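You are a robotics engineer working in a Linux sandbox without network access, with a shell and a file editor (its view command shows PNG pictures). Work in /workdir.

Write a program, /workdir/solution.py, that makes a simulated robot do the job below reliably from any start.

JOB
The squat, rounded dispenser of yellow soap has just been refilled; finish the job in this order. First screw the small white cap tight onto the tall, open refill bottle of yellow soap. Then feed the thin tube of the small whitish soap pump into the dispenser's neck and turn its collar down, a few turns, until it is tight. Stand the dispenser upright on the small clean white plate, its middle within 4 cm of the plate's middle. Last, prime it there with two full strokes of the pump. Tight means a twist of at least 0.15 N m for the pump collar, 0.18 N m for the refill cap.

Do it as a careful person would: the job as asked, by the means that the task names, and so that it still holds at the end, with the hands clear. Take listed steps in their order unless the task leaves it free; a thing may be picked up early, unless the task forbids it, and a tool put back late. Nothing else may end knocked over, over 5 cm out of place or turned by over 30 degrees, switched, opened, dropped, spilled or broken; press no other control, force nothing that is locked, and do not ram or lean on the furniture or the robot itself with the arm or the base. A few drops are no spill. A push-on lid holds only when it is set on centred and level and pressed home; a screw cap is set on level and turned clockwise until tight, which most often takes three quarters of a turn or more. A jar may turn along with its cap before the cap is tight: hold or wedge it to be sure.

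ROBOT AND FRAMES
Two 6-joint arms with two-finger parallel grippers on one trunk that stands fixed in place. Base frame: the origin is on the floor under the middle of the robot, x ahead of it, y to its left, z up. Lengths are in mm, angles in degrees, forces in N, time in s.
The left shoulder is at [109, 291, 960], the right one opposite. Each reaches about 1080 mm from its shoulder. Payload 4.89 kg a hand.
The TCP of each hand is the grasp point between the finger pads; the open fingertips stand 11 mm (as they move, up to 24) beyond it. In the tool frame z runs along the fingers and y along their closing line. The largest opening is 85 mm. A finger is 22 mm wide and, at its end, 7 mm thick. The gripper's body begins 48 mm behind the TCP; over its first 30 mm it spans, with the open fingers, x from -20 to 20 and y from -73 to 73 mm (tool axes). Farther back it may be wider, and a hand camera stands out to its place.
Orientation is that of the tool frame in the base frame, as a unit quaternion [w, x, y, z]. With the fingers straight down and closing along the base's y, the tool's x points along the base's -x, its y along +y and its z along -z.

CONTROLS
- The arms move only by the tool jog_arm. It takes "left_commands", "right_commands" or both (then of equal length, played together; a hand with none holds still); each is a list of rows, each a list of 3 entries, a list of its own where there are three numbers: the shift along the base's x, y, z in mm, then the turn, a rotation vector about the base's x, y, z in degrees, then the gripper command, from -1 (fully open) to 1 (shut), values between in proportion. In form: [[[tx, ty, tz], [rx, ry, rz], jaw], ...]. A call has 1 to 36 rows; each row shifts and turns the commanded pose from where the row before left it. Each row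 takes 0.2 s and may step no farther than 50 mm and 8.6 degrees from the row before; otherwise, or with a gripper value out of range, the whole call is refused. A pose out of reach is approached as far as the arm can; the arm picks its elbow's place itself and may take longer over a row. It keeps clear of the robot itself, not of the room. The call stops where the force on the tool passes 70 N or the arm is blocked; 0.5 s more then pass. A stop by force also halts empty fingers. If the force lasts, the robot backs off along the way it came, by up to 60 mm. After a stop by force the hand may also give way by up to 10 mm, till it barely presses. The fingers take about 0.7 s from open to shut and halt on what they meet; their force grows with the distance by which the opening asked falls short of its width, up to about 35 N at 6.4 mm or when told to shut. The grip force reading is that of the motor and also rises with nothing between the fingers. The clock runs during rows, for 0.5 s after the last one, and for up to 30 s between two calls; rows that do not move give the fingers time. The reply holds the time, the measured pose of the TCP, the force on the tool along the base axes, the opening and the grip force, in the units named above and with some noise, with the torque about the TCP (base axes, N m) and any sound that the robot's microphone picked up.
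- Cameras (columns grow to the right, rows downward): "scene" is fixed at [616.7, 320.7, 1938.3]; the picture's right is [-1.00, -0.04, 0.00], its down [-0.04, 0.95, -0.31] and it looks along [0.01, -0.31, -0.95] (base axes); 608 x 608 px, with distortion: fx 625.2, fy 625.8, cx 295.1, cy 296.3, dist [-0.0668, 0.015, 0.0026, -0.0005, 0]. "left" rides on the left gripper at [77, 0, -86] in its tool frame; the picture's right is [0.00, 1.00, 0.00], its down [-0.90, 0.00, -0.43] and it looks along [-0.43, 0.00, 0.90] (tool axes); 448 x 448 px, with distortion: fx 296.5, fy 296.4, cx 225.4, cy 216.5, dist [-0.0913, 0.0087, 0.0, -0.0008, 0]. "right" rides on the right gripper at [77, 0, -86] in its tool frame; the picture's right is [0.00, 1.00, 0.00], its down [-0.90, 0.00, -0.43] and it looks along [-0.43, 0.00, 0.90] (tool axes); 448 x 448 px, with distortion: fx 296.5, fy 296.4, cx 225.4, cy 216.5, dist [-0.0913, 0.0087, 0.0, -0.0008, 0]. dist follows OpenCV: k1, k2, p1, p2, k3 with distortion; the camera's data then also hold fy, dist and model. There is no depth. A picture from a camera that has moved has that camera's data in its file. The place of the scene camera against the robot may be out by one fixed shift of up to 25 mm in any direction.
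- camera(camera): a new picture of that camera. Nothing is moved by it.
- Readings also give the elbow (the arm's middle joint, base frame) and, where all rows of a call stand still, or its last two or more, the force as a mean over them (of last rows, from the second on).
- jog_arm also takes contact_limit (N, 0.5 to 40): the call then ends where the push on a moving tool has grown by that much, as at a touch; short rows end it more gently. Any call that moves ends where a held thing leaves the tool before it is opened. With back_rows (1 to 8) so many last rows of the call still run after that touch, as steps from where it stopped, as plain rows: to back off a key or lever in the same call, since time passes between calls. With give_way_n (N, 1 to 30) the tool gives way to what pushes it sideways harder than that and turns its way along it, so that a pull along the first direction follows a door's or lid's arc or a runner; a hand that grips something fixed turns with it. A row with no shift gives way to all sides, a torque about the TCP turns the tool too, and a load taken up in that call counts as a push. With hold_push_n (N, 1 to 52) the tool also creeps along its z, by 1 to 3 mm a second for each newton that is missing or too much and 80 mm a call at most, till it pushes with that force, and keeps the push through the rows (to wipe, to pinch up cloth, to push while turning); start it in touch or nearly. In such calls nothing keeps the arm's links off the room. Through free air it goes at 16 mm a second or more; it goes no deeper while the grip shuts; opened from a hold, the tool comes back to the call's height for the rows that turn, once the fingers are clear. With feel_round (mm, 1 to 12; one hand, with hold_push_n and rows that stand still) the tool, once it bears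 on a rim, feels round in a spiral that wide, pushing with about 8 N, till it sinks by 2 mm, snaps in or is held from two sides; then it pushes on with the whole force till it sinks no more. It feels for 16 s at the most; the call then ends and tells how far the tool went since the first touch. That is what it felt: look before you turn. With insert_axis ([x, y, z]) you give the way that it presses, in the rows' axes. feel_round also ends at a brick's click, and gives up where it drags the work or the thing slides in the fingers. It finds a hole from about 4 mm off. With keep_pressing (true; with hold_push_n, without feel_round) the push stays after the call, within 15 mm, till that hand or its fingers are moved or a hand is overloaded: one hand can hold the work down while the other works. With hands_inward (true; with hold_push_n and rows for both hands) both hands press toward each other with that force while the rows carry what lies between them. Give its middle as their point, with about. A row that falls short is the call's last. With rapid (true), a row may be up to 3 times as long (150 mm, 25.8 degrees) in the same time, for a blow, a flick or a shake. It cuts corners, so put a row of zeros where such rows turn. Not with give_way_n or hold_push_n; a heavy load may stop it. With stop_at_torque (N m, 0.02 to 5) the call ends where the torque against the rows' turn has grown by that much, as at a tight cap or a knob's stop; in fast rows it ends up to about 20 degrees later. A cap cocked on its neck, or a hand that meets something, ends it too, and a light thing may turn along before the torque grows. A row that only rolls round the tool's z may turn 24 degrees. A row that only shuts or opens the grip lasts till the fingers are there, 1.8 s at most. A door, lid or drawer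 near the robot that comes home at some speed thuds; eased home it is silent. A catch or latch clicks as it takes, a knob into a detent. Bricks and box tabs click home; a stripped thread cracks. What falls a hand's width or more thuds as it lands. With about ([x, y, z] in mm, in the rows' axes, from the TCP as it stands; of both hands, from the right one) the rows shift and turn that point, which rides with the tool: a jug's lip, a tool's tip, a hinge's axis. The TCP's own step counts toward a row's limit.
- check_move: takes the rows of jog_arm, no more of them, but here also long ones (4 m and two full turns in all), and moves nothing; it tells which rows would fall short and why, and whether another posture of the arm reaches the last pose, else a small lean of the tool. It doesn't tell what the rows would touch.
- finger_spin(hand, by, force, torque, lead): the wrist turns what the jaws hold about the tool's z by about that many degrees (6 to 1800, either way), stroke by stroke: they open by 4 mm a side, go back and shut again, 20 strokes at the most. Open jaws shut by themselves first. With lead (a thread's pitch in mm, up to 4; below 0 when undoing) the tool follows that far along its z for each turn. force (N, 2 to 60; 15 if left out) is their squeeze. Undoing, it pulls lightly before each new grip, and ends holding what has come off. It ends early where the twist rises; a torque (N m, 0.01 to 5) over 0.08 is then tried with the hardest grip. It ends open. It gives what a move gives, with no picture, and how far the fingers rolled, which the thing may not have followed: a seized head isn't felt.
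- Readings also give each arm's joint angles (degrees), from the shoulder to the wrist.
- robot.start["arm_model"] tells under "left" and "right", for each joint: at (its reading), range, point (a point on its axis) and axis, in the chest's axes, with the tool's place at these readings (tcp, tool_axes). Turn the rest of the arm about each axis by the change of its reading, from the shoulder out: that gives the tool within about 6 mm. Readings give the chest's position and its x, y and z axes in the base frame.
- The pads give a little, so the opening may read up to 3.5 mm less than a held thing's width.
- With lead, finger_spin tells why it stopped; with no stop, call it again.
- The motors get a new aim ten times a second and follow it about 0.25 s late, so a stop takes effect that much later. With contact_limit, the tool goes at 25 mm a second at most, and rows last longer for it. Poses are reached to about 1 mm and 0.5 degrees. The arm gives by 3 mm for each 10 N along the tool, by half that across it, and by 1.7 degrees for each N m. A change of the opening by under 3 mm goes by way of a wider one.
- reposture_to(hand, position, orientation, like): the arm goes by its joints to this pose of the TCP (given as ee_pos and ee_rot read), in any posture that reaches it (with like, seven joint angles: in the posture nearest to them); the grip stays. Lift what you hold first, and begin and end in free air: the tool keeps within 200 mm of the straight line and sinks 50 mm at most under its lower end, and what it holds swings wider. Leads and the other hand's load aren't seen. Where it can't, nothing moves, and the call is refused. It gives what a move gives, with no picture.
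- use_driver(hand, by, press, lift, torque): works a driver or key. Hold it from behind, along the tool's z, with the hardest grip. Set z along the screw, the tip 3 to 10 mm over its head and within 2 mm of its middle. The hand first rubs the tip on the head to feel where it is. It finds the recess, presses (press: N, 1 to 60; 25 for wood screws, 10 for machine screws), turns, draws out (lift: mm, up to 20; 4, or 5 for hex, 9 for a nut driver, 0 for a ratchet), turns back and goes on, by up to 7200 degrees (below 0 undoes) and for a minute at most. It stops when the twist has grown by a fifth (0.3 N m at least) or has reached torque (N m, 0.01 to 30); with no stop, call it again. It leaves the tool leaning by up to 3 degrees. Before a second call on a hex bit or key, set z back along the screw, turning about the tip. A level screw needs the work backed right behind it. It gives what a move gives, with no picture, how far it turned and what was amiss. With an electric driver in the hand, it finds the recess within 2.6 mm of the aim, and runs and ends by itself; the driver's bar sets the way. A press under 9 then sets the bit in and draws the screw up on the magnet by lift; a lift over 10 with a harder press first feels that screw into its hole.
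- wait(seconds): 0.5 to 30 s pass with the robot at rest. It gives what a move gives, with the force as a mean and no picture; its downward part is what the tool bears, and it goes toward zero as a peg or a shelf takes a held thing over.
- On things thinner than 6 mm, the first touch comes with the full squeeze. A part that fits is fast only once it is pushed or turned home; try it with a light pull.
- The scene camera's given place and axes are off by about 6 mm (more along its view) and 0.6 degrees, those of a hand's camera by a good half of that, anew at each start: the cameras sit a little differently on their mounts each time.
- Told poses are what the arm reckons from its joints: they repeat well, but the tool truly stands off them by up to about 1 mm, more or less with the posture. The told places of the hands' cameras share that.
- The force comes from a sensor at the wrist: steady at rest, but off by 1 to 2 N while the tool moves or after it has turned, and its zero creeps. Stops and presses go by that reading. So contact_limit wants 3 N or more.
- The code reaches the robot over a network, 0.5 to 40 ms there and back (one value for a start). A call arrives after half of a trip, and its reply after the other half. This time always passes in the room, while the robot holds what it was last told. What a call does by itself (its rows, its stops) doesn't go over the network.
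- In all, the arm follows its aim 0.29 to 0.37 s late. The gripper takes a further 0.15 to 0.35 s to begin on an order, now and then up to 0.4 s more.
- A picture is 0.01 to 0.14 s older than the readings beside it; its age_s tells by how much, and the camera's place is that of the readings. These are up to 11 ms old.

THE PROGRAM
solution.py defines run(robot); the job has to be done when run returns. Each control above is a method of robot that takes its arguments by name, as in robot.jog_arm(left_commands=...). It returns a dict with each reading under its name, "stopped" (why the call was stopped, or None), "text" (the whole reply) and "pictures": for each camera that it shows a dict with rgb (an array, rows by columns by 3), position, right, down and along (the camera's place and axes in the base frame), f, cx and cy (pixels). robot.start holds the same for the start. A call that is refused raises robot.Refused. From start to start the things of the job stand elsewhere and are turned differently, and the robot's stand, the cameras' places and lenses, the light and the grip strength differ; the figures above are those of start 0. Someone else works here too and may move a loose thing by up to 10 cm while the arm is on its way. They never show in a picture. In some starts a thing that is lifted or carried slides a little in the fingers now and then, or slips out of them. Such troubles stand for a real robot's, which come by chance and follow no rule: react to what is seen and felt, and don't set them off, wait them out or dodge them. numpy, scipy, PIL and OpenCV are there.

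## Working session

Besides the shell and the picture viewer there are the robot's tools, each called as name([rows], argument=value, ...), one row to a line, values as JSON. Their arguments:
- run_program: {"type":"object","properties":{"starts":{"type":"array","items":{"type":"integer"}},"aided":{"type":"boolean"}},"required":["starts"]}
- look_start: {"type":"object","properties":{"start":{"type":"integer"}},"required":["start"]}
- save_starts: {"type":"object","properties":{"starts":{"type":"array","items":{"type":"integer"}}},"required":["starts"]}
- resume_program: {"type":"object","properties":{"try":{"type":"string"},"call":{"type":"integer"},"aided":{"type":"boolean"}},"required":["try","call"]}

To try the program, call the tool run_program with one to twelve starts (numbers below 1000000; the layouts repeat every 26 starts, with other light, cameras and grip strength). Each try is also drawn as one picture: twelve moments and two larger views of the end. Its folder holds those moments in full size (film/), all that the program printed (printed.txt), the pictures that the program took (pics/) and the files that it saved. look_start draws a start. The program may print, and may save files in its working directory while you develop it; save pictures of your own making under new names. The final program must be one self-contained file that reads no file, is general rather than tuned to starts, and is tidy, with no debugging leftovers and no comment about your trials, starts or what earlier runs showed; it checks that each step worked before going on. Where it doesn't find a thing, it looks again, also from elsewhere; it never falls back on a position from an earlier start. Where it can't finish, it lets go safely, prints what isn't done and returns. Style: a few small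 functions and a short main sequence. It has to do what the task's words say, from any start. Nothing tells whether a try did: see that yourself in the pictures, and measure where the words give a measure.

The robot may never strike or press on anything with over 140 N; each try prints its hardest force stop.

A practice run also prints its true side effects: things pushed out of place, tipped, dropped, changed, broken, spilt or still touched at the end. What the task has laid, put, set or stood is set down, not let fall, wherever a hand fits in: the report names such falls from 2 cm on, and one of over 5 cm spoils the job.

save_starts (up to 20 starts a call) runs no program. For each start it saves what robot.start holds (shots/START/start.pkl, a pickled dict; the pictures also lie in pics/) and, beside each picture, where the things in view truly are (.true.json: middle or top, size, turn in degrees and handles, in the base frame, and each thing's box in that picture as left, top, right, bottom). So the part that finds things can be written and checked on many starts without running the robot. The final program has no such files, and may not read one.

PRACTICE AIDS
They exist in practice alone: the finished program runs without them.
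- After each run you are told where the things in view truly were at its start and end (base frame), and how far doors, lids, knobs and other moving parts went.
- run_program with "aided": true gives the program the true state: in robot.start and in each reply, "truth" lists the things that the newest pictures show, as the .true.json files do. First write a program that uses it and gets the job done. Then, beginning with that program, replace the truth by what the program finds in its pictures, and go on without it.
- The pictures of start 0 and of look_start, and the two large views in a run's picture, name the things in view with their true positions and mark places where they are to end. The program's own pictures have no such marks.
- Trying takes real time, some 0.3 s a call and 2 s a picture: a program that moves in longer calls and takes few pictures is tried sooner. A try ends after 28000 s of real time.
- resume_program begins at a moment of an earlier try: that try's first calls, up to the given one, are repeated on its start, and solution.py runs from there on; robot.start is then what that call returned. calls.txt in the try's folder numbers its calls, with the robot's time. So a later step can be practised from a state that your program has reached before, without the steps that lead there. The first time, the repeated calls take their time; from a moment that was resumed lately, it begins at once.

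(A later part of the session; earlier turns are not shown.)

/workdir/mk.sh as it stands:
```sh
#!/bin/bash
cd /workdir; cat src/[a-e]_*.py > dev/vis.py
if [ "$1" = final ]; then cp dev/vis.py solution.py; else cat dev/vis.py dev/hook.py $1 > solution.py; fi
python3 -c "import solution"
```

```bash
cd /workdir && ./mk.sh && cat dev/hook.py && cat tr.sh && cat dev/sm.py && ls runs | tail -70 | tr '\n' ' '
```

```text
# ================= development hooks =================
import pickle, time as _time, traceback as _tb
np.set_printoptions(precision=1, suppress=True, linewidth=200)
_NAMES = {'bottle': 'soap refill bottle', 'dispenser': 'soap dispenser', 'cap': 'refill cap', 'pump': 'soap pump', 'plate': 'side plate'}
_G = {'truth': {}, 'pics': [], 'cell': None, 't': 0, 'f': None}
def _log(*a):
    print('%6.1f' % _G['t'], *a, file=_G['f'], flush=True)
def _true(name):
    t = _G['truth'].get(_NAMES.get(name))
    if not t: return None
    if name == 'pump':
        return np.array(t['handles'][0]) + 44 * np.array(t['axis'])
    if name == 'plate': return np.array([*t.get('top', t.get('centre'))[:2], 900.])
    return np.array([*t['centre'][:2], t['foot_top_z'][0]])
def _tinfo(name):
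    t = _G['truth'].get(_NAMES.get(name)) or {}
    return {k: t[k] for k in ('yaw', 'tilt', 'axis', 'now') if k in t}
class _Spy:
    def __init__(s, r):
        s.r = r; s.start = r.start; s.Refused = r.Refused; s.note(r.start)
    def note(s, rep):
        for t in rep.get('truth') or []: _G['truth'][t['name']] = t
        _G['t'] = rep.get('t', _G['t'])
    def where(s):
        return '>'.join(f.name for f in _tb.extract_stack()[:-2] if f.name not in ('run', 'attempt', 'jog', 'w', '<module>', 'view') and 'solution' in f.filename)
    def camera(s, **k):
        rep = s.r.camera(**k); s.note(rep); c = _G['cell']
        _G['pics'].append(dict(cam=k['camera'], pic=rep['pictures'][k['camera']], truth=dict(_G['truth']), where=s.where(), things=dict(c.things), t=_G['t'], edge=c.edge, clutter=c.clutter, scene_fix=c.scene_fix, mounted=dict(c.mounted),
            arms={a.side: dict(pose=a.pose, opening=a.opening, load=a.load, hold=a.hold, fix=a.camera_fix) for a in c.arms}))
        _log('PIC', len(_G['pics']) - 1, k['camera'], s.where())
        return rep
    def jog_arm(s, **k):
        rep = s.r.jog_arm(**k); s.note(rep); h = 'left' if 'left_commands' in k else 'right'
        a = _G['cell'].arms[h == 'right']; ex = ''
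        if a.load and _true(a.load) is not None:
            P = Arm(None, rep, h).pose; ex = '%s err %s %s' % (a.load, at(P @ a.hold) - _true(a.load), list(_tinfo(a.load).values()))
        snd = [l for l in rep['text'].split('\n') if not l.startswith(('left_', 'right_', 'chest', 't:')) and 'joints allow' not in l and 'stopped in' not in l and not l.startswith('truth')]
        _log(h[0], s.where(), len(k[h + '_commands']), rep[h + '_ee_pos'], 'F', rep[h + '_ft_force'], 'Mz', rep[h + '_moment'][2], 'w', rep[h + '_width'], 'j7', rep[h + '_joint angles'][-1], ex, (rep['stopped'] or '')[:110], str(snd)[:200] if snd else '')
        return rep
    def __getattr__(s, n): return getattr(s.r, n)
def _wrap(name, after):
    f = globals()[name]
    def w(*a, **k):
        t = _time.process_time(); r = f(*a, **k); after(r, _time.process_time() - t, *a, **k); return r
    globals()[name] = w
def _after_find(r, dt, view, name, *a, **k):
    tr = _true(name)
    _log('   find', name, None if r is None else (at(r), int(bearing(r[:3, 2 if name == 'pump' else 0])), 'q%.2f' % fit(view, SHAPES[name], r, on_counter(SHAPES[name], r))[1]), '' if r is None or tr is None else 'err %s' % (at(r) - tr), _tinfo(name) or '')
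_wrap('find', _after_find)
_wrap('solve_fix', lambda r, dt, m, *a: _log('   fix', at(r), turn_between(np.eye(4), r).round(2).tolist(), len(m(r)), 'res %.2f' % np.median(abs(m(r)))))
_wrap('map_counter', lambda r, dt, c: _log('   edge', c.edge, len(c.clutter)))
_wrap('find_mouth', lambda r, dt, v, n, p: _log('   mouth', None if r is None else at(r - p)))
for _n in ('find_held_cap', 'find_held_pump'): _wrap(_n, lambda r, dt, v, p: _log('   in hand', None if r is None else (at(r - p), turn_between(p, r))))
_wrap('soap_level', lambda r, dt, *a: _log('   level', r))
_cf = confirm
def confirm(cell, view, name, tol):
    p, q = best_fit(view, name, [cell.things[name]]); _log('   confirm', name, 'q%.2f' % q, 'd%.1f' % norm(at(p - cell.things[name])), tol)
    return _cf(cell, view, name, tol)
_ci = Cell.__init__
def _init(s, r): _G['cell'] = s; _ci(s, r)
Cell.__init__ = _init
_ti = Trouble.__init__
_run = run
_print = print
def print(*a, **k):
    _print(*a, **k)
    if 'file' not in k: _log('PRINT', *a)
def run(robot):
    _G['f'] = open('trace.txt', 'w')
    try:
        _run(_Spy(robot))
    finally:
        _print('sim time', _G['t']); _G['f'].close()
        pickle.dump(_G['pics'], open('log.pkl', 'wb'))
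#!/bin/bash
# tr.sh RUNDIRGLOB PATTERN [width]
for d in runs/$1; do echo "== $d"; sed -e 's/cap_bottle>//; s/fit_pump>//; s/close_vessel>//; s/array(//g; s/, /,/g; s/  */ /g; s/stopped in row/row/; s/the force on the tool changed.*/TOUCH/; s/the torque grew.*/TORQUE/' $d/trace.txt | grep -E "$2" | cut -c1-${3:-200}; done
import re,glob,sys,numpy as np
for d in sorted(glob.glob('runs/'+sys.argv[1])):
    try: T=open(d+'/trace.txt').read().split('\n')
    except FileNotFoundError: continue
    out=d[5:].replace('start','')
    for w in ('cap_bottle','fit_pump'):
        z=[]; turned=0; j=None; sn=[]
        for l in T:
            if w not in l or 'PIC' in l or 'PRINT' in l: continue
            m=re.search(r' (\S+) (\d+) \[([^]]*)\] F \[([^]]*)\] Mz (\S+) w (\S+) j7 (\S+)',l)
            if not m: continue
            f=m[1]; p=np.array(m[3].split(','),float); j7=float(m[7])
            if re.search('(set_on|seat)',f) and 'screw' not in f and ('force on the tool' in l or f.endswith(('set_on','seat'))): z.append((p,'s' if 'it sank' in l else 't' if 'force on' in l else '-'))
            if f.endswith('screw>roll') and float(m[6])<36: turned+=abs(j7-j)
            if f.endswith('snug>open'): m0=float(m[5]); sn=[]
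            if f.endswith('snug'): sn.append(float(m[5])-m0)
            j=j7
        out+=' | '+' '.join('%s%.1f/%.1f'%(k,(p-z[-1][0])[2],np.linalg.norm((p-z[-1][0])[:2])) for p,k in z)+' turned %d snug %d %.2f'%(turned,len(sn),sn[-1] if sn else 0)
    print(out)
003_start0 004_start1 005_start1 006_start1 007_start1 008_start1 009_start1 010_start1 011_start0 011_start12 011_start14 011_start3 012_start1 013_start0 013_start12 013_start14 013_start3 014_start1 014_start10 014_start11 014_start13 014_start15 014_start2 014_start4 014_start5 014_start6 014_start7 014_start8 014_start9 015_start0 015_start13 015_start24 015_start7 016_start24 016_start7 017_start0 017_start25 017_start7 018_start24 018_start25 018_start7 019_start25 019_start7 
```

run_program(starts=[16,17,18,19,20,21,22,23,1,5,6,10], aided=true)

```text
start 16: the program ran to its end; ended at 315 s after 173 calls; force stops 0; side effects: none; picture: runs/020_start16/film.png
truly, at the start (base frame, mm): soap refill bottle middle [630.0, -146.0, 993.0], turned 79.0 degrees; soap dispenser middle [563.0, 186.0, 965.0], turned -46.0 degrees; side plate top [795.0, 78.0, 906.0], turned 4.0 degrees; soap pump middle [603.0, 351.0, 912.0], slid to -0.0 (shut 0.0, open 11.0)
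truly, at the end (base frame, mm): soap refill bottle middle [630.0, -146.0, 993.0], turned 78.0 degrees; soap dispenser middle [794.0, 79.0, 972.0], turned -20.0 degrees; side plate top [795.0, 78.0, 906.0], turned 4.0 degrees; soap pump middle [791.0, 75.0, 1062.0], slid to -0.0 (shut 0.0, open 11.0); refill cap middle [630.0, -146.0, 1079.0], turned 130.0 degrees
truly, parts that move: soap pump slides from 0 (shut) to 11 (open) mm: -0 at the start, -0 to 11 on the way, -0 at the end; dishwasher program dial turns from 0 (shut) to 240 (open) degrees: 0 at the start, 0 to 0 on the way, 0 at the end; kitchen scale tare button slides from 0 (shut) to 2 (open) mm: -0 at the start, -0 to -0 on the way, -0 at the end; top right drawer unit drawer slides from 0 (shut) to 575 (open) mm: 0 at the start, 0 to 0 on the way, 0 at the end; kettle switch turns from 0 (shut) to 14 (open) degrees: 0 at the start, 0 to 0 on the way, 0 at the end; dishwasher start button slides from 0 (shut) to 2 (open) mm: -0 at the start, -0 to -0 on the way, -0 at the end
sim time 315.2

start 17: the program ran to its end; ended at 303 s after 170 calls; force stops 0; side effects: none; picture: runs/020_start17/film.png
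truly, at the start (base frame, mm): soap refill bottle middle [582.0, -189.0, 993.0], turned -171.0 degrees; soap dispenser middle [605.0, 100.0, 965.0], turned -123.0 degrees; side plate top [802.0, 60.0, 906.0], turned 168.0 degrees; soap pump middle [603.0, 301.0, 912.0], slid to -0.0 (shut 0.0, open 11.0)
truly, at the end (base frame, mm): soap refill bottle middle [581.0, -190.0, 993.0], turned -172.0 degrees; soap dispenser middle [802.0, 60.0, 972.0], turned -39.0 degrees; side plate top [802.0, 60.0, 906.0], turned 168.0 degrees; soap pump middle [797.0, 58.0, 1062.0], slid to -0.0 (shut 0.0, open 11.0); refill cap middle [581.0, -190.0, 1079.0], turned -166.0 degrees
truly, parts that move: soap pump slides from 0 (shut) to 11 (open) mm: -0 at the start, -0 to 11 on the way, -0 at the end; dishwasher program dial turns from 0 (shut) to 240 (open) degrees: 0 at the start, 0 to 0 on the way, 0 at the end; dishwasher power button slides from 0 (shut) to 2 (open) mm: -0 at the start, -0 to -0 on the way, -0 at the end; top right drawer unit drawer slides from 0 (shut) to 575 (open) mm: 0 at the start, 0 to 0 on the way, 0 at the end; kitchen scale tare button slides from 0 (shut) to 2 (open) mm: -0 at the start, -0 to -0 on the way, -0 at the end; kettle switch turns from 0 (shut) to 14 (open) degrees: 0 at the start, 0 to 0 on the way, 0 at the end; second right drawer unit drawer slides from 0 (shut) to 575 (open) mm: 0 at the start, 0 to 0 on the way, 0 at the end
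sim time 302.6

start 18: the program ran to its end; ended at 327 s after 175 calls; force stops 0; side effects: none; picture: runs/020_start18/film.png
truly, at the start (base frame, mm): soap refill bottle middle [591.0, -193.0, 993.0], turned 80.0 degrees; soap dispenser middle [572.0, -40.0, 965.0], turned 114.0 degrees; side plate top [797.0, 74.0, 906.0], turned -96.0 degrees; soap pump middle [653.0, 301.0, 912.0], slid to -0.0 (shut 0.0, open 11.0); pump collar middle [735.0, 308.0, 914.0], turned -89.0 degrees
truly, at the end (base frame, mm): soap refill bottle middle [589.0, -192.0, 993.0], turned 86.0 degrees; soap dispenser middle [797.0, 74.0, 972.0], turned 1.0 degrees; side plate top [797.0, 74.0, 906.0], turned -96.0 degrees; soap pump middle [796.0, 80.0, 1062.0], slid to -0.0 (shut 0.0, open 11.0); refill cap middle [589.0, -192.0, 1079.0], turned -165.0 degrees
truly, parts that move: soap pump slides from 0 (shut) to 11 (open) mm: -0 at the start, -0 to 11 on the way, -0 at the end; dishwasher program dial turns from 0 (shut) to 240 (open) degrees: 0 at the start, 0 to 0 on the way, 0 at the end; dishwasher power button slides from 0 (shut) to 2 (open) mm: -0 at the start, -0 to -0 on the way, -0 at the end; kitchen scale tare button slides from 0 (shut) to 2 (open) mm: -0 at the start, -0 to -0 on the way, -0 at the end; top right drawer unit drawer slides from 0 (shut) to 575 (open) mm: 0 at the start, 0 to 0 on the way, 0 at the end; kettle switch turns from 0 (shut) to 14 (open) degrees: 0 at the start, 0 to 0 on the way, 0 at the end
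sim time 327.2

start 19: the program ran to its end; ended at 306 s after 163 calls; force stops 0; side effects: none; picture: runs/020_start19/film.png
truly, at the start (base frame, mm): soap refill bottle middle [515.0, -156.0, 993.0], turned -103.0 degrees; soap dispenser middle [535.0, 0.0, 965.0], turned -177.0 degrees; side plate top [848.0, 121.0, 906.0], turned 93.0 degrees; soap pump middle [603.0, 351.0, 912.0], slid to -0.0 (shut 0.0, open 11.0)
truly, at the end (base frame, mm): soap refill bottle middle [513.0, -156.0, 993.0], turned -112.0 degrees; soap dispenser middle [847.0, 121.0, 972.0], turned 179.0 degrees; side plate top [848.0, 121.0, 906.0], turned 93.0 degrees; soap pump middle [847.0, 126.0, 1062.0], slid to -0.0 (shut 0.0, open 11.0); refill cap middle [513.0, -156.0, 1079.0], turned 171.0 degrees
truly, parts that move: soap pump slides from 0 (shut) to 11 (open) mm: -0 at the start, -0 to 11 on the way, -0 at the end; dishwasher program dial turns from 0 (shut) to 240 (open) degrees: 0 at the start, 0 to 0 on the way, 0 at the end; kitchen scale tare button slides from 0 (shut) to 2 (open) mm: -0 at the start, -0 to -0 on the way, -0 at the end; top right drawer unit drawer slides from 0 (shut) to 575 (open) mm: 0 at the start, 0 to 0 on the way, 0 at the end; kettle switch turns from 0 (shut) to 14 (open) degrees: 0 at the start, 0 to 0 on the way, 0 at the end; second right drawer unit drawer slides from 0 (shut) to 575 (open) mm: 0 at the start, 0 to 0 on the way, 0 at the end
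sim time 305.7

start 20: the program ran to its end; ended at 310 s after 172 calls; force stops 0; side effects: none; picture: runs/020_start20/film.png
truly, at the start (base frame, mm): soap refill bottle middle [740.0, -105.0, 993.0], turned 150.0 degrees; soap dispenser middle [638.0, 140.0, 965.0], turned 81.0 degrees; side plate top [858.0, 83.0, 906.0], turned -90.0 degrees; soap pump middle [703.0, 301.0, 912.0], slid to -0.0 (shut 0.0, open 11.0); refill cap middle [730.0, -300.0, 909.0], turned -90.0 degrees
truly, at the end (base frame, mm): soap refill bottle middle [739.0, -104.0, 993.0], turned 150.0 degrees; soap dispenser middle [857.0, 85.0, 972.0], turned -20.0 degrees; side plate top [858.0, 83.0, 906.0], turned -90.0 degrees; soap pump middle [862.0, 87.0, 1062.0], slid to -0.0 (shut 0.0, open 11.0)
truly, parts that move: soap pump slides from 0 (shut) to 11 (open) mm: -0 at the start, -0 to 11 on the way, -0 at the end; dishwasher program dial turns from 0 (shut) to 240 (open) degrees: 0 at the start, 0 to 0 on the way, 0 at the end; dishwasher power button slides from 0 (shut) to 2 (open) mm: -0 at the start, -0 to -0 on the way, -0 at the end; dishwasher start button slides from 0 (shut) to 2 (open) mm: -0 at the start, -0 to -0 on the way, -0 at the end; kitchen scale tare button slides from 0 (shut) to 2 (open) mm: -0 at the start, -0 to -0 on the way, -0 at the end; kettle switch turns from 0 (shut) to 14 (open) degrees: 0 at the start, 0 to 0 on the way, 0 at the end
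sim time 309.5

start 21: the program ran to its end; ended at 322 s after 171 calls; force stops 0; side effects: none; picture: runs/020_start21/film.png
truly, at the start (base frame, mm): soap refill bottle middle [553.0, -239.0, 993.0], turned -73.0 degrees; soap dispenser middle [575.0, 91.0, 965.0], turned -43.0 degrees; side plate top [790.0, 48.0, 906.0], turned -65.0 degrees; soap pump middle [603.0, 301.0, 912.0], slid to -0.0 (shut 0.0, open 11.0)
truly, at the end (base frame, mm): soap refill bottle middle [554.0, -238.0, 993.0], turned -76.0 degrees; soap dispenser middle [790.0, 48.0, 972.0], turned -20.0 degrees; side plate top [790.0, 48.0, 906.0], turned -65.0 degrees; soap pump middle [787.0, 44.0, 1062.0], slid to -0.0 (shut 0.0, open 11.0); refill cap middle [554.0, -238.0, 1079.0], turned 86.0 degrees
truly, parts that move: soap pump slides from 0 (shut) to 11 (open) mm: -0 at the start, -0 to 11 on the way, -0 at the end; dishwasher program dial turns from 0 (shut) to 240 (open) degrees: 0 at the start, 0 to 0 on the way, 0 at the end; dishwasher power button slides from 0 (shut) to 2 (open) mm: -0 at the start, -0 to -0 on the way, -0 at the end; kitchen scale tare button slides from 0 (shut) to 2 (open) mm: -0 at the start, -0 to -0 on the way, -0 at the end; top right drawer unit drawer slides from 0 (shut) to 575 (open) mm: 0 at the start, 0 to 0 on the way, 0 at the end; kettle switch turns from 0 (shut) to 14 (open) degrees: 0 at the start, 0 to 0 on the way, 0 at the end; second right drawer unit drawer slides from 0 (shut) to 575 (open) mm: 0 at the start, 0 to 0 on the way, 0 at the end
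sim time 321.5

start 22: the program ran to its end; ended at 327 s after 184 calls; force stops 0; side effects: none; picture: runs/020_start22/film.png
truly, at the start (base frame, mm): soap refill bottle middle [738.0, -147.0, 993.0], turned -159.0 degrees; soap dispenser middle [572.0, 203.0, 965.0], turned 174.0 degrees; side plate top [886.0, 42.0, 906.0], turned -174.0 degrees; soap pump middle [653.0, 301.0, 912.0], slid to -0.0 (shut 0.0, open 11.0)
truly, at the end (base frame, mm): soap refill bottle middle [738.0, -146.0, 993.0], turned -164.0 degrees; soap dispenser middle [884.0, 41.0, 972.0], turned 180.0 degrees; side plate top [886.0, 42.0, 906.0], turned -174.0 degrees; soap pump middle [883.0, 46.0, 1062.0], slid to -0.0 (shut 0.0, open 11.0)
truly, parts that move: soap pump slides from 0 (shut) to 11 (open) mm: -0 at the start, -0 to 11 on the way, -0 at the end; dishwasher program dial turns from 0 (shut) to 240 (open) degrees: 0 at the start, 0 to 0 on the way, 0 at the end; dishwasher power button slides from 0 (shut) to 2 (open) mm: -0 at the start, -0 to -0 on the way, -0 at the end; dishwasher start button slides from 0 (shut) to 2 (open) mm: -0 at the start, -0 to -0 on the way, -0 at the end; kitchen scale tare button slides from 0 (shut) to 2 (open) mm: -0 at the start, -0 to -0 on the way, -0 at the end; dial turns from 0 (shut) to 355 (open) degrees: 0 at the start, 0 to 0 on the way, 0 at the end; kettle switch turns from 0 (shut) to 14 (open) degrees: 0 at the start, 0 to 0 on the way, 0 at the end
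sim time 327.2

start 23: the program ran to its end; ended at 371 s after 197 calls; force stops 0; side effects: none; picture: runs/020_start23/film.png
truly, at the start (base frame, mm): soap refill bottle middle [761.0, -233.0, 993.0], turned -59.0 degrees; soap dispenser middle [736.0, -88.0, 965.0], turned -75.0 degrees; side plate top [890.0, -20.0, 906.0], turned -90.0 degrees; soap pump middle [653.0, 251.0, 912.0], slid to -0.0 (shut 0.0, open 11.0)
truly, at the end (base frame, mm): soap refill bottle middle [759.0, -233.0, 993.0], turned -64.0 degrees; soap dispenser middle [885.0, -18.0, 972.0], turned 160.0 degrees; soap pump middle [886.0, -13.0, 1062.0], slid to -0.0 (shut 0.0, open 11.0)
truly, parts that move: soap pump slides from 0 (shut) to 11 (open) mm: -0 at the start, -0 to 11 on the way, -0 at the end; dishwasher program dial turns from 0 (shut) to 240 (open) degrees: 0 at the start, 0 to 0 on the way, 0 at the end; dishwasher power button slides from 0 (shut) to 2 (open) mm: -0 at the start, -0 to -0 on the way, -0 at the end; kitchen scale tare button slides from 0 (shut) to 2 (open) mm: -0 at the start, -0 to -0 on the way, -0 at the end; dial turns from 0 (shut) to 355 (open) degrees: 0 at the start, 0 to 0 on the way, 0 at the end; kettle lid turns from 0 (shut) to 82 (open) degrees: -0 at the start, -0 to -0 on the way, -0 at the end; kettle switch turns from 0 (shut) to 14 (open) degrees: 0 at the start, 0 to 0 on the way, 0 at the end
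sim time 370.8

start 1: the program ran to its end; ended at 399 s after 229 calls; force stops 0; side effects: none; picture: runs/020_start1/film.png
truly, at the start (base frame, mm): soap refill bottle middle [709.0, -61.0, 993.0], turned 40.0 degrees; soap dispenser middle [716.0, 92.0, 965.0], turned -39.0 degrees; side plate top [927.0, 40.0, 906.0], turned -177.0 degrees; soap pump middle [703.0, 301.0, 912.0], slid to -0.0 (shut 0.0, open 11.0)
truly, at the end (base frame, mm): soap refill bottle middle [709.0, -62.0, 993.0], turned 40.0 degrees; soap dispenser middle [928.0, 40.0, 972.0], turned -1.0 degrees; side plate top [928.0, 40.0, 906.0], turned -177.0 degrees; soap pump middle [926.0, 44.0, 1062.0], slid to -0.0 (shut 0.0, open 11.0)
truly, parts that move: soap pump slides from 0 (shut) to 11 (open) mm: -0 at the start, -0 to 11 on the way, -0 at the end; dishwasher program dial turns from 0 (shut) to 240 (open) degrees: 0 at the start, 0 to 0 on the way, 0 at the end; dishwasher power button slides from 0 (shut) to 2 (open) mm: -0 at the start, -0 to -0 on the way, -0 at the end; kitchen scale tare button slides from 0 (shut) to 2 (open) mm: -0 at the start, -0 to -0 on the way, -0 at the end; kettle switch turns from 0 (shut) to 14 (open) degrees: 0 at the start, 0 to 0 on the way, 0 at the end; top right drawer unit drawer slides from 0 (shut) to 575 (open) mm: 0 at the start, 0 to 0 on the way, 0 at the end
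fit_pump: the pump has slipped
stand_on_plate: the dispenser has slid down in the fingers
sim time 398.8

start 5: the program ran to its end; ended at 349 s after 188 calls; force stops 0; side effects: none; picture: runs/020_start5/film.png
truly, at the start (base frame, mm): soap refill bottle middle [656.0, -174.0, 993.0], turned -9.0 degrees; soap dispenser middle [707.0, -23.0, 965.0], turned -17.0 degrees; side plate top [890.0, 80.0, 906.0], turned -90.0 degrees; soap pump middle [653.0, 351.0, 912.0], slid to -0.0 (shut 0.0, open 11.0)
truly, at the end (base frame, mm): soap refill bottle middle [657.0, -174.0, 993.0], turned -8.0 degrees; soap dispenser middle [888.0, 80.0, 972.0], turned 1.0 degrees; side plate top [890.0, 80.0, 906.0], turned -90.0 degrees; soap pump middle [886.0, 85.0, 1062.0], slid to -0.0 (shut 0.0, open 11.0); refill cap middle [657.0, -174.0, 1079.0], turned 90.0 degrees
truly, parts that move: soap pump slides from 0 (shut) to 11 (open) mm: -0 at the start, -0 to 11 on the way, -0 at the end; dishwasher program dial turns from 0 (shut) to 240 (open) degrees: 0 at the start, 0 to 0 on the way, 0 at the end; dishwasher power button slides from 0 (shut) to 2 (open) mm: -0 at the start, -0 to -0 on the way, -0 at the end; dishwasher start button slides from 0 (shut) to 2 (open) mm: -0 at the start, -0 to -0 on the way, -0 at the end; kitchen scale tare button slides from 0 (shut) to 2 (open) mm: -0 at the start, -0 to -0 on the way, -0 at the end; top right drawer unit drawer slides from 0 (shut) to 575 (open) mm: 0 at the start, 0 to 0 on the way, 0 at the end; kettle switch turns from 0 (shut) to 14 (open) degrees: 0 at the start, 0 to 0 on the way, 0 at the end; kettle lid turns from 0 (shut) to 82 (open) degrees: -0 at the start, -0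 to -0 on the way, -0 at the end
sim time 349.1

start 6: the program ran to its end; ended at 315 s after 177 calls; force stops 0; side effects: none; picture: runs/020_start6/film.png
truly, at the start (base frame, mm): soap refill bottle middle [695.0, -40.0, 993.0], turned -46.0 degrees; soap dispenser middle [674.0, 270.0, 965.0], turned 167.0 degrees; side plate top [862.0, 113.0, 906.0], turned 0.0 degrees; soap pump middle [653.0, 351.0, 912.0], slid to -0.0 (shut 0.0, open 11.0)
truly, at the end (base frame, mm): soap refill bottle middle [694.0, -41.0, 993.0], turned -48.0 degrees; soap dispenser middle [861.0, 111.0, 972.0], turned -180.0 degrees; side plate top [862.0, 113.0, 906.0], turned 0.0 degrees; soap pump middle [859.0, 116.0, 1062.0], slid to -0.0 (shut 0.0, open 11.0)
truly, parts that move: soap pump slides from 0 (shut) to 11 (open) mm: -0 at the start, -0 to 11 on the way, -0 at the end; dishwasher program dial turns from 0 (shut) to 240 (open) degrees: 0 at the start, 0 to 0 on the way, 0 at the end; dishwasher power button slides from 0 (shut) to 2 (open) mm: -0 at the start, -0 to -0 on the way, -0 at the end; dishwasher start button slides from 0 (shut) to 2 (open) mm: -0 at the start, -0 to -0 on the way, -0 at the end; kitchen scale tare button slides from 0 (shut) to 2 (open) mm: -0 at the start, -0 to -0 on the way, -0 at the end; kettle switch turns from 0 (shut) to 14 (open) degrees: 0 at the start, 0 to 0 on the way, 0 at the end; top right drawer unit drawer slides from 0 (shut) to 575 (open) mm: 0 at the start, 0 to 0 on the way, 0 at the end
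sim time 314.7

start 10: the program ran to its end; ended at 351 s after 194 calls; force stops 0; side effects: none; picture: runs/020_start10/film.png
truly, at the start (base frame, mm): soap refill bottle middle [740.0, -12.0, 993.0], turned -135.0 degrees; soap dispenser middle [754.0, 269.0, 965.0], turned 71.0 degrees; side plate top [940.0, 80.0, 906.0], turned -90.0 degrees; soap pump middle [703.0, 351.0, 912.0], slid to -0.0 (shut 0.0, open 11.0)
truly, at the end (base frame, mm): soap refill bottle middle [740.0, -13.0, 993.0], turned -135.0 degrees; soap dispenser middle [940.0, 79.0, 972.0], turned -21.0 degrees; side plate top [940.0, 80.0, 906.0], turned -90.0 degrees; soap pump middle [941.0, 85.0, 1062.0], slid to -0.0 (shut 0.0, open 11.0)
truly, parts that move: soap pump slides from 0 (shut) to 11 (open) mm: -0 at the start, -0 to 11 on the way, -0 at the end; dishwasher program dial turns from 0 (shut) to 240 (open) degrees: 0 at the start, 0 to 0 on the way, 0 at the end; dishwasher power button slides from 0 (shut) to 2 (open) mm: -0 at the start, -0 to -0 on the way, -0 at the end; dishwasher start button slides from 0 (shut) to 2 (open) mm: -0 at the start, -0 to -0 on the way, -0 at the end; kitchen scale tare button slides from 0 (shut) to 2 (open) mm: -0 at the start, -0 to -0 on the way, -0 at the end; kettle switch turns from 0 (shut) to 14 (open) degrees: 0 at the start, 0 to 0 on the way, 0 at the end; dial turns from 0 (shut) to 355 (open) degrees: 0 at the start, 0 to 0 on the way, 0 at the end
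sim time 351.3
```

```bash
cd /workdir && python3 dev/sm.py '020*' && ./tr.sh '020_*' 'PRINT|in hand|level|mouth (None|\[)' 140
```

```text
020_1 | t0.0/0.0 turned 453 snug 5 0.68 | t0.0/0.0 turned 543 snug 6 0.52
020_10 | t0.0/0.0 turned 449 snug 3 0.54 | t0.0/0.0 turned 537 snug 6 0.84
020_16 | t0.0/0.0 turned 448 snug 6 0.48 | t0.0/0.0 turned 542 snug 3 0.46
020_17 | t0.0/0.0 turned 449 snug 6 0.38 | t0.0/0.0 turned 557 snug 1 0.60
020_18 | t0.0/0.0 turned 446 snug 3 0.48 | t0.0/0.0 turned 555 snug 1 0.51
020_19 | t0.0/0.0 turned 454 snug 4 0.59 | t0.0/0.0 turned 556 snug 1 0.48
020_20 | t0.0/0.0 turned 448 snug 4 0.45 | t0.0/0.0 turned 544 snug 4 0.70
020_21 | t0.0/0.0 turned 446 snug 4 0.40 | t0.0/0.0 turned 543 snug 3 0.63
020_22 | t0.0/0.0 turned 447 snug 5 0.66 | t0.0/0.0 turned 538 snug 4 0.51
020_23 | t0.0/0.0 turned 448 snug 6 0.78 | t0.0/0.0 turned 537 snug 4 0.68
020_5 | t0.0/0.0 turned 448 snug 4 0.66 | t0.0/0.0 turned 543 snug 6 0.62
020_6 | t0.0/0.0 turned 445 snug 2 0.48 | t0.0/0.0 turned 537 snug 4 0.42
== runs/020_start1
 51.1 mouth [0.2 0.2 0. ]
 63.7 in hand ([ 0.4,-0.6, 4.9]),[0.,0.,0.]))
 166.9 mouth [-0.2 -1.7 0. ]
 177.5 PRINT fit_pump: the pump has slipped
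 202.3 mouth [-0.4 -1.2 0. ]
 216.9 in hand ([-0.5,-1.8, 0. ]),[ 0.7,-0.5,-0. ]))
 321.4 level 83.5
 322.9 level 40.0
 326.0 PRINT stand_on_plate: the dispenser has slid down in the fingers
 347.0 level 73.5
 348.5 level 73.0
== runs/020_start10
 51.5 mouth [ 0.5 -0.5 0. ]
 65.8 in hand ([ 1.2, 1.2,-2.2]),[0.,0.,0.]))
 164.5 mouth [-1. 0.8 0. ]
 179.1 in hand ([-1.3, 0.6, 0. ]),[ 0.5, 0. ,-0. ]))
 299.2 level 74.0
 300.8 level 74.0
== runs/020_start16
 52.0 mouth [0. 0.8 0. ]
 66.0 in hand ([ 1.3,-0.2,-0.3]),[0.,0.,0.]))
 146.3 mouth [-1.2 -0.9 0. ]
 161.4 in hand ([-0.3,-0.7, 0. ]),[ 0.5,-0.6, 0. ]))
 265.3 level 72.0
 266.9 level 72.0
== runs/020_start17
 50.4 mouth [0.2 0.8 0. ]
 63.0 in hand ([ 1.2, 0.4,-1.7]),[0.,0.,0.]))
 143.9 mouth [-1. 0.4 0. ]
 157.4 in hand None
 158.7 in hand None
 160.2 in hand ([-1.1,-0.1, 0. ]),[ 0.1, 0.2,-0. ]))
 252.0 level 72.5
 253.8 level 72.5
== runs/020_start18
 50.8 mouth [-0.2 1.8 0. ]
 62.8 in hand ([ 1.5, 1.8,-1.7]),[0.,0.,0.]))
 172.9 mouth [0.3 0.7 0. ]
 187.5 in hand ([-0.5, 0.3,-0. ]),[-0.1, 0.2, 0. ]))
 277.6 level 71.5
 279.1 level 71.5
== runs/020_start19
 51.6 mouth [0.5 0.8 0. ]
 64.2 in hand ([0.1,1.8,0.5]),[0.,0.,0.]))
 142.0 mouth [0.4 1.3 0. ]
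 156.5 in hand ([-0.7, 1.3, 0. ]),[-0.1,-0.2,-0. ]))
 255.6 level 72.5
 257.2 level 72.5
== runs/020_start20
 51.0 mouth [-1. 1. 0.]
 65.6 in hand None
 69.1 in hand ([ 1.1, 1.7,-1.4]),[0.,0.,0.]))
 145.2 mouth [0.5 0.2 0. ]
 160.4 in hand None
 162.1 in hand None
 164.0 in hand None
 259.0 level 71.5
 260.7 level 71.5
== runs/020_start21
 51.5 mouth [1.2 1.2 0. ]
 68.1 in hand ([ 1.6, 1.2,-1.3]),[0.,0.,0.]))
 152.0 mouth [0.3 0.7 0. ]
 167.6 in hand ([ 1.6,-0.6,-0. ]),[ 0.5, 0.1,-0. ]))
 272.3 level 72.5
 273.9 level 72.5
== runs/020_start22
 51.9 mouth [0.8 0. 0. ]
 64.7 in hand ([ 0.2, 0.8,-0.7]),[0.,0.,0.]))
 165.9 mouth [-1. 0.4 0. ]
 179.9 in hand None
 181.5 in hand None
 182.9 in hand None
 276.1 level 73.0
 277.7 level 74.0
== runs/020_start23
 52.0 mouth [0. 1. 0.]
 66.7 in hand None
 69.3 in hand None
 71.7 in hand None
 196.2 mouth [-0.2 -0.2 0. ]
 211.2 in hand None
 212.6 in hand None
 214.2 in hand None
 317.3 level 72.0
 318.9 level 73.0
== runs/020_start5
 51.9 mouth [1.2 1.5 0. ]
 68.4 in hand ([ 2.7, 0.8,-0.2]),[0.,0.,0.]))
 175.4 mouth [-0.7 -0.4 0. ]
 190.4 in hand ([ 0. ,-0.2, 0. ]),[-3.2, 1.4, 0. ]))
 297.5 level 73.0
 299.2 level 72.5
== runs/020_start6
 50.7 mouth [0.5 0.2 0. ]
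 64.0 in hand ([ 0.1, 1.3,-0.1]),[0.,0.,0.]))
 159.6 mouth [-0.9 1.3 0. ]
 174.3 in hand ([-0.6, 0.8, 0. ]),[ 0.3,-0.4,-0. ]))
 265.0 level 73.5
 266.6 level 73.5
```

View /workdir/runs/020_start1/film.png

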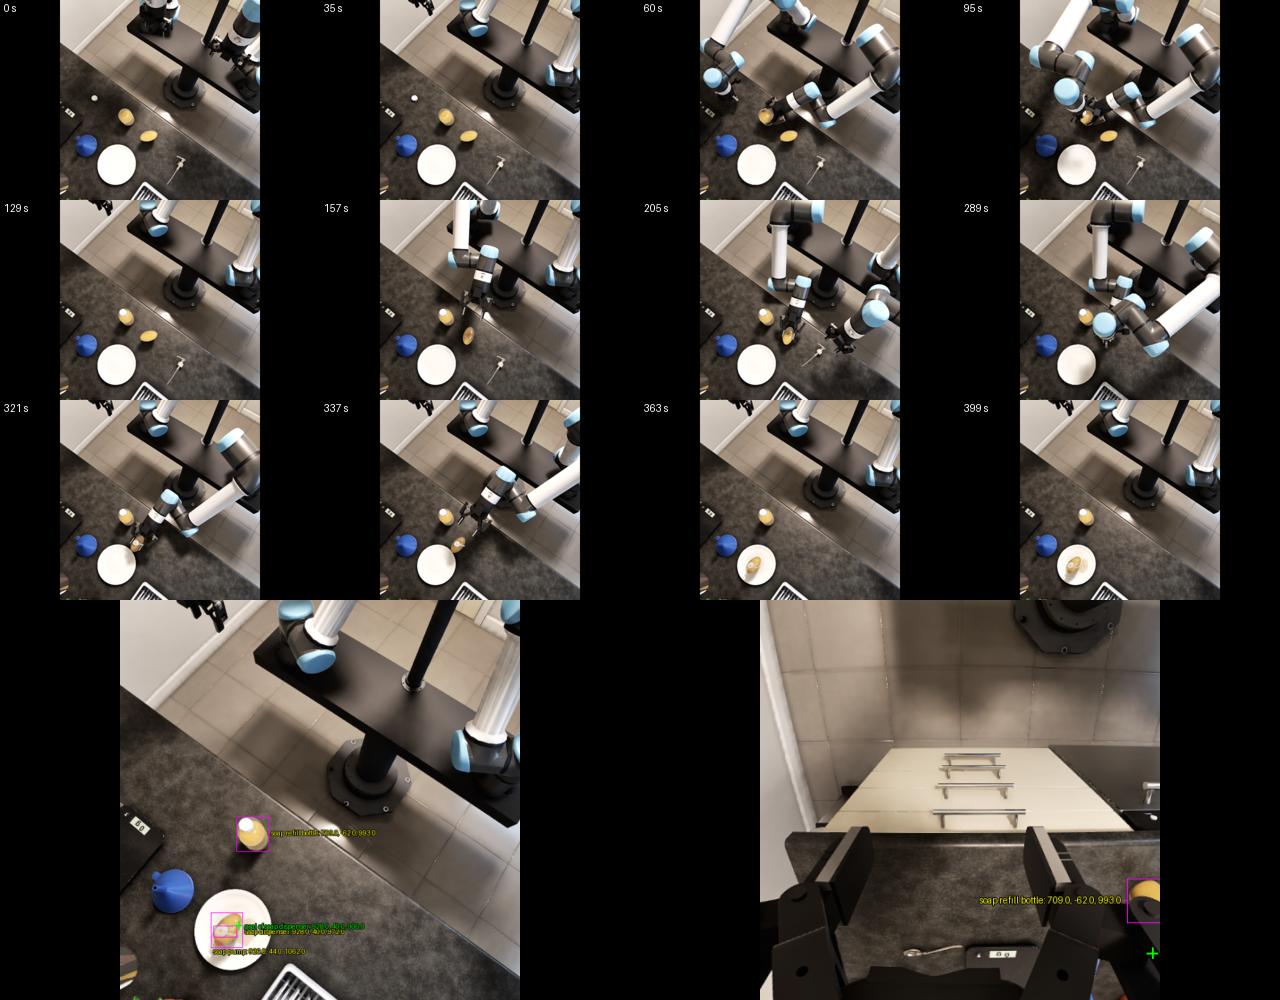

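```bash
cd /workdir && cat dev/pv.py && python3 dev/pv.py '020_start2[023]' 'inspect_load' ':16'
```

```text
import sys; sys.path.insert(0,'dev')
import pickle, glob, vis, ov
from vis import *
np.set_printoptions(precision=1,suppress=True,linewidth=200)
NAMES = {'bottle': 'soap refill bottle', 'dispenser': 'soap dispenser', 'cap': 'refill cap', 'pump': 'soap pump', 'plate': 'side plate'}
def logs(pat):
    for d in sorted(glob.glob('runs/'+pat)):
        try: L=pickle.load(open(d+'/log.pkl','rb'))
        except FileNotFoundError: continue
        for i,e in enumerate(L): e['id']=d[5:].replace('start','')+':%d'%i; yield e
def view(e):
    cover=np.vstack([Arm(None,None,h).spheres(a['pose'],a['opening']) for h,a in e['arms'].items()])
    return View(e['pic'],e['scene_fix'] if e['cam']=='scene' else e['arms'][e['cam']]['fix'],cover)
def tpose(e,name):
    t=e['truth'].get(NAMES[name])
    if not t: return None
    if name=='pump':
        z=-np.array(t['axis']); z/=norm(z); h=np.array(t['handles'][0]); x=np.array(t['centre'])-h; x-=z*(x@z); x/=norm(x)
        P=shift(h-44*z); P[:3,:3]=np.c_[x,np.cross(z,x),z]; return P
    if name=='plate': return shift([*t.get('top',t.get('centre'))[:2],900])
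    return shift([*t['centre'][:2],t['foot_top_z'][0]])@turn(t['yaw']*Z*(name=='dispenser'))
def full(e,extra=()):
    v=view(e); im=np.array(e['pic']['rgb'])[:,:,::-1].copy()
    cs=cv2.findContours((v.layers['clear']<1).astype(np.uint8),cv2.RETR_LIST,cv2.CHAIN_APPROX_NONE)[0]; cv2.drawContours(im,cs,-1,(0,0,255),1)
    T=list(e['things'].items())+[(a['load'],a['pose']@a['hold']) for a in e['arms'].values() if a['load'] and a['load'] not in e['things']]+list(extra)
    for n,p in T:
        if (at(p)-at(v.pose))@v.pose[:3,2]<30: continue
        pts,_=outline(v,SHAPES[n],p)
        if len(pts):
            for q in v.pixels(apply(p,pts))[::2]: cv2.circle(im,(int(round(q[0])),int(round(q[1]))),0,(0,255,0),-1)
    if e['cam']=='scene':
        for q in (v.pixels(e['clutter'][:,:3]) if len(e['clutter']) else []): cv2.circle(im,(int(q[0]),int(q[1])),2,(255,0,255),-1)
    im=cv2.resize(im,(448,448),interpolation=cv2.INTER_AREA)
    cv2.putText(im,e['id']+' '+e['cam']+' '+'>'.join(e['where'].split('>')[-2:]),(3,14),0,.5,(255,255,0),1); return im
if __name__=='__main__':
    import re
    E=[e for e in logs(sys.argv[1]) if re.search(sys.argv[2],e['id']+' '+e['where']+' ')]
    E=eval('E[%s]'%(sys.argv[3] if len(sys.argv)>3 else ':12')); ov.save([full(e) for e in E],min(4,len(E)))
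```

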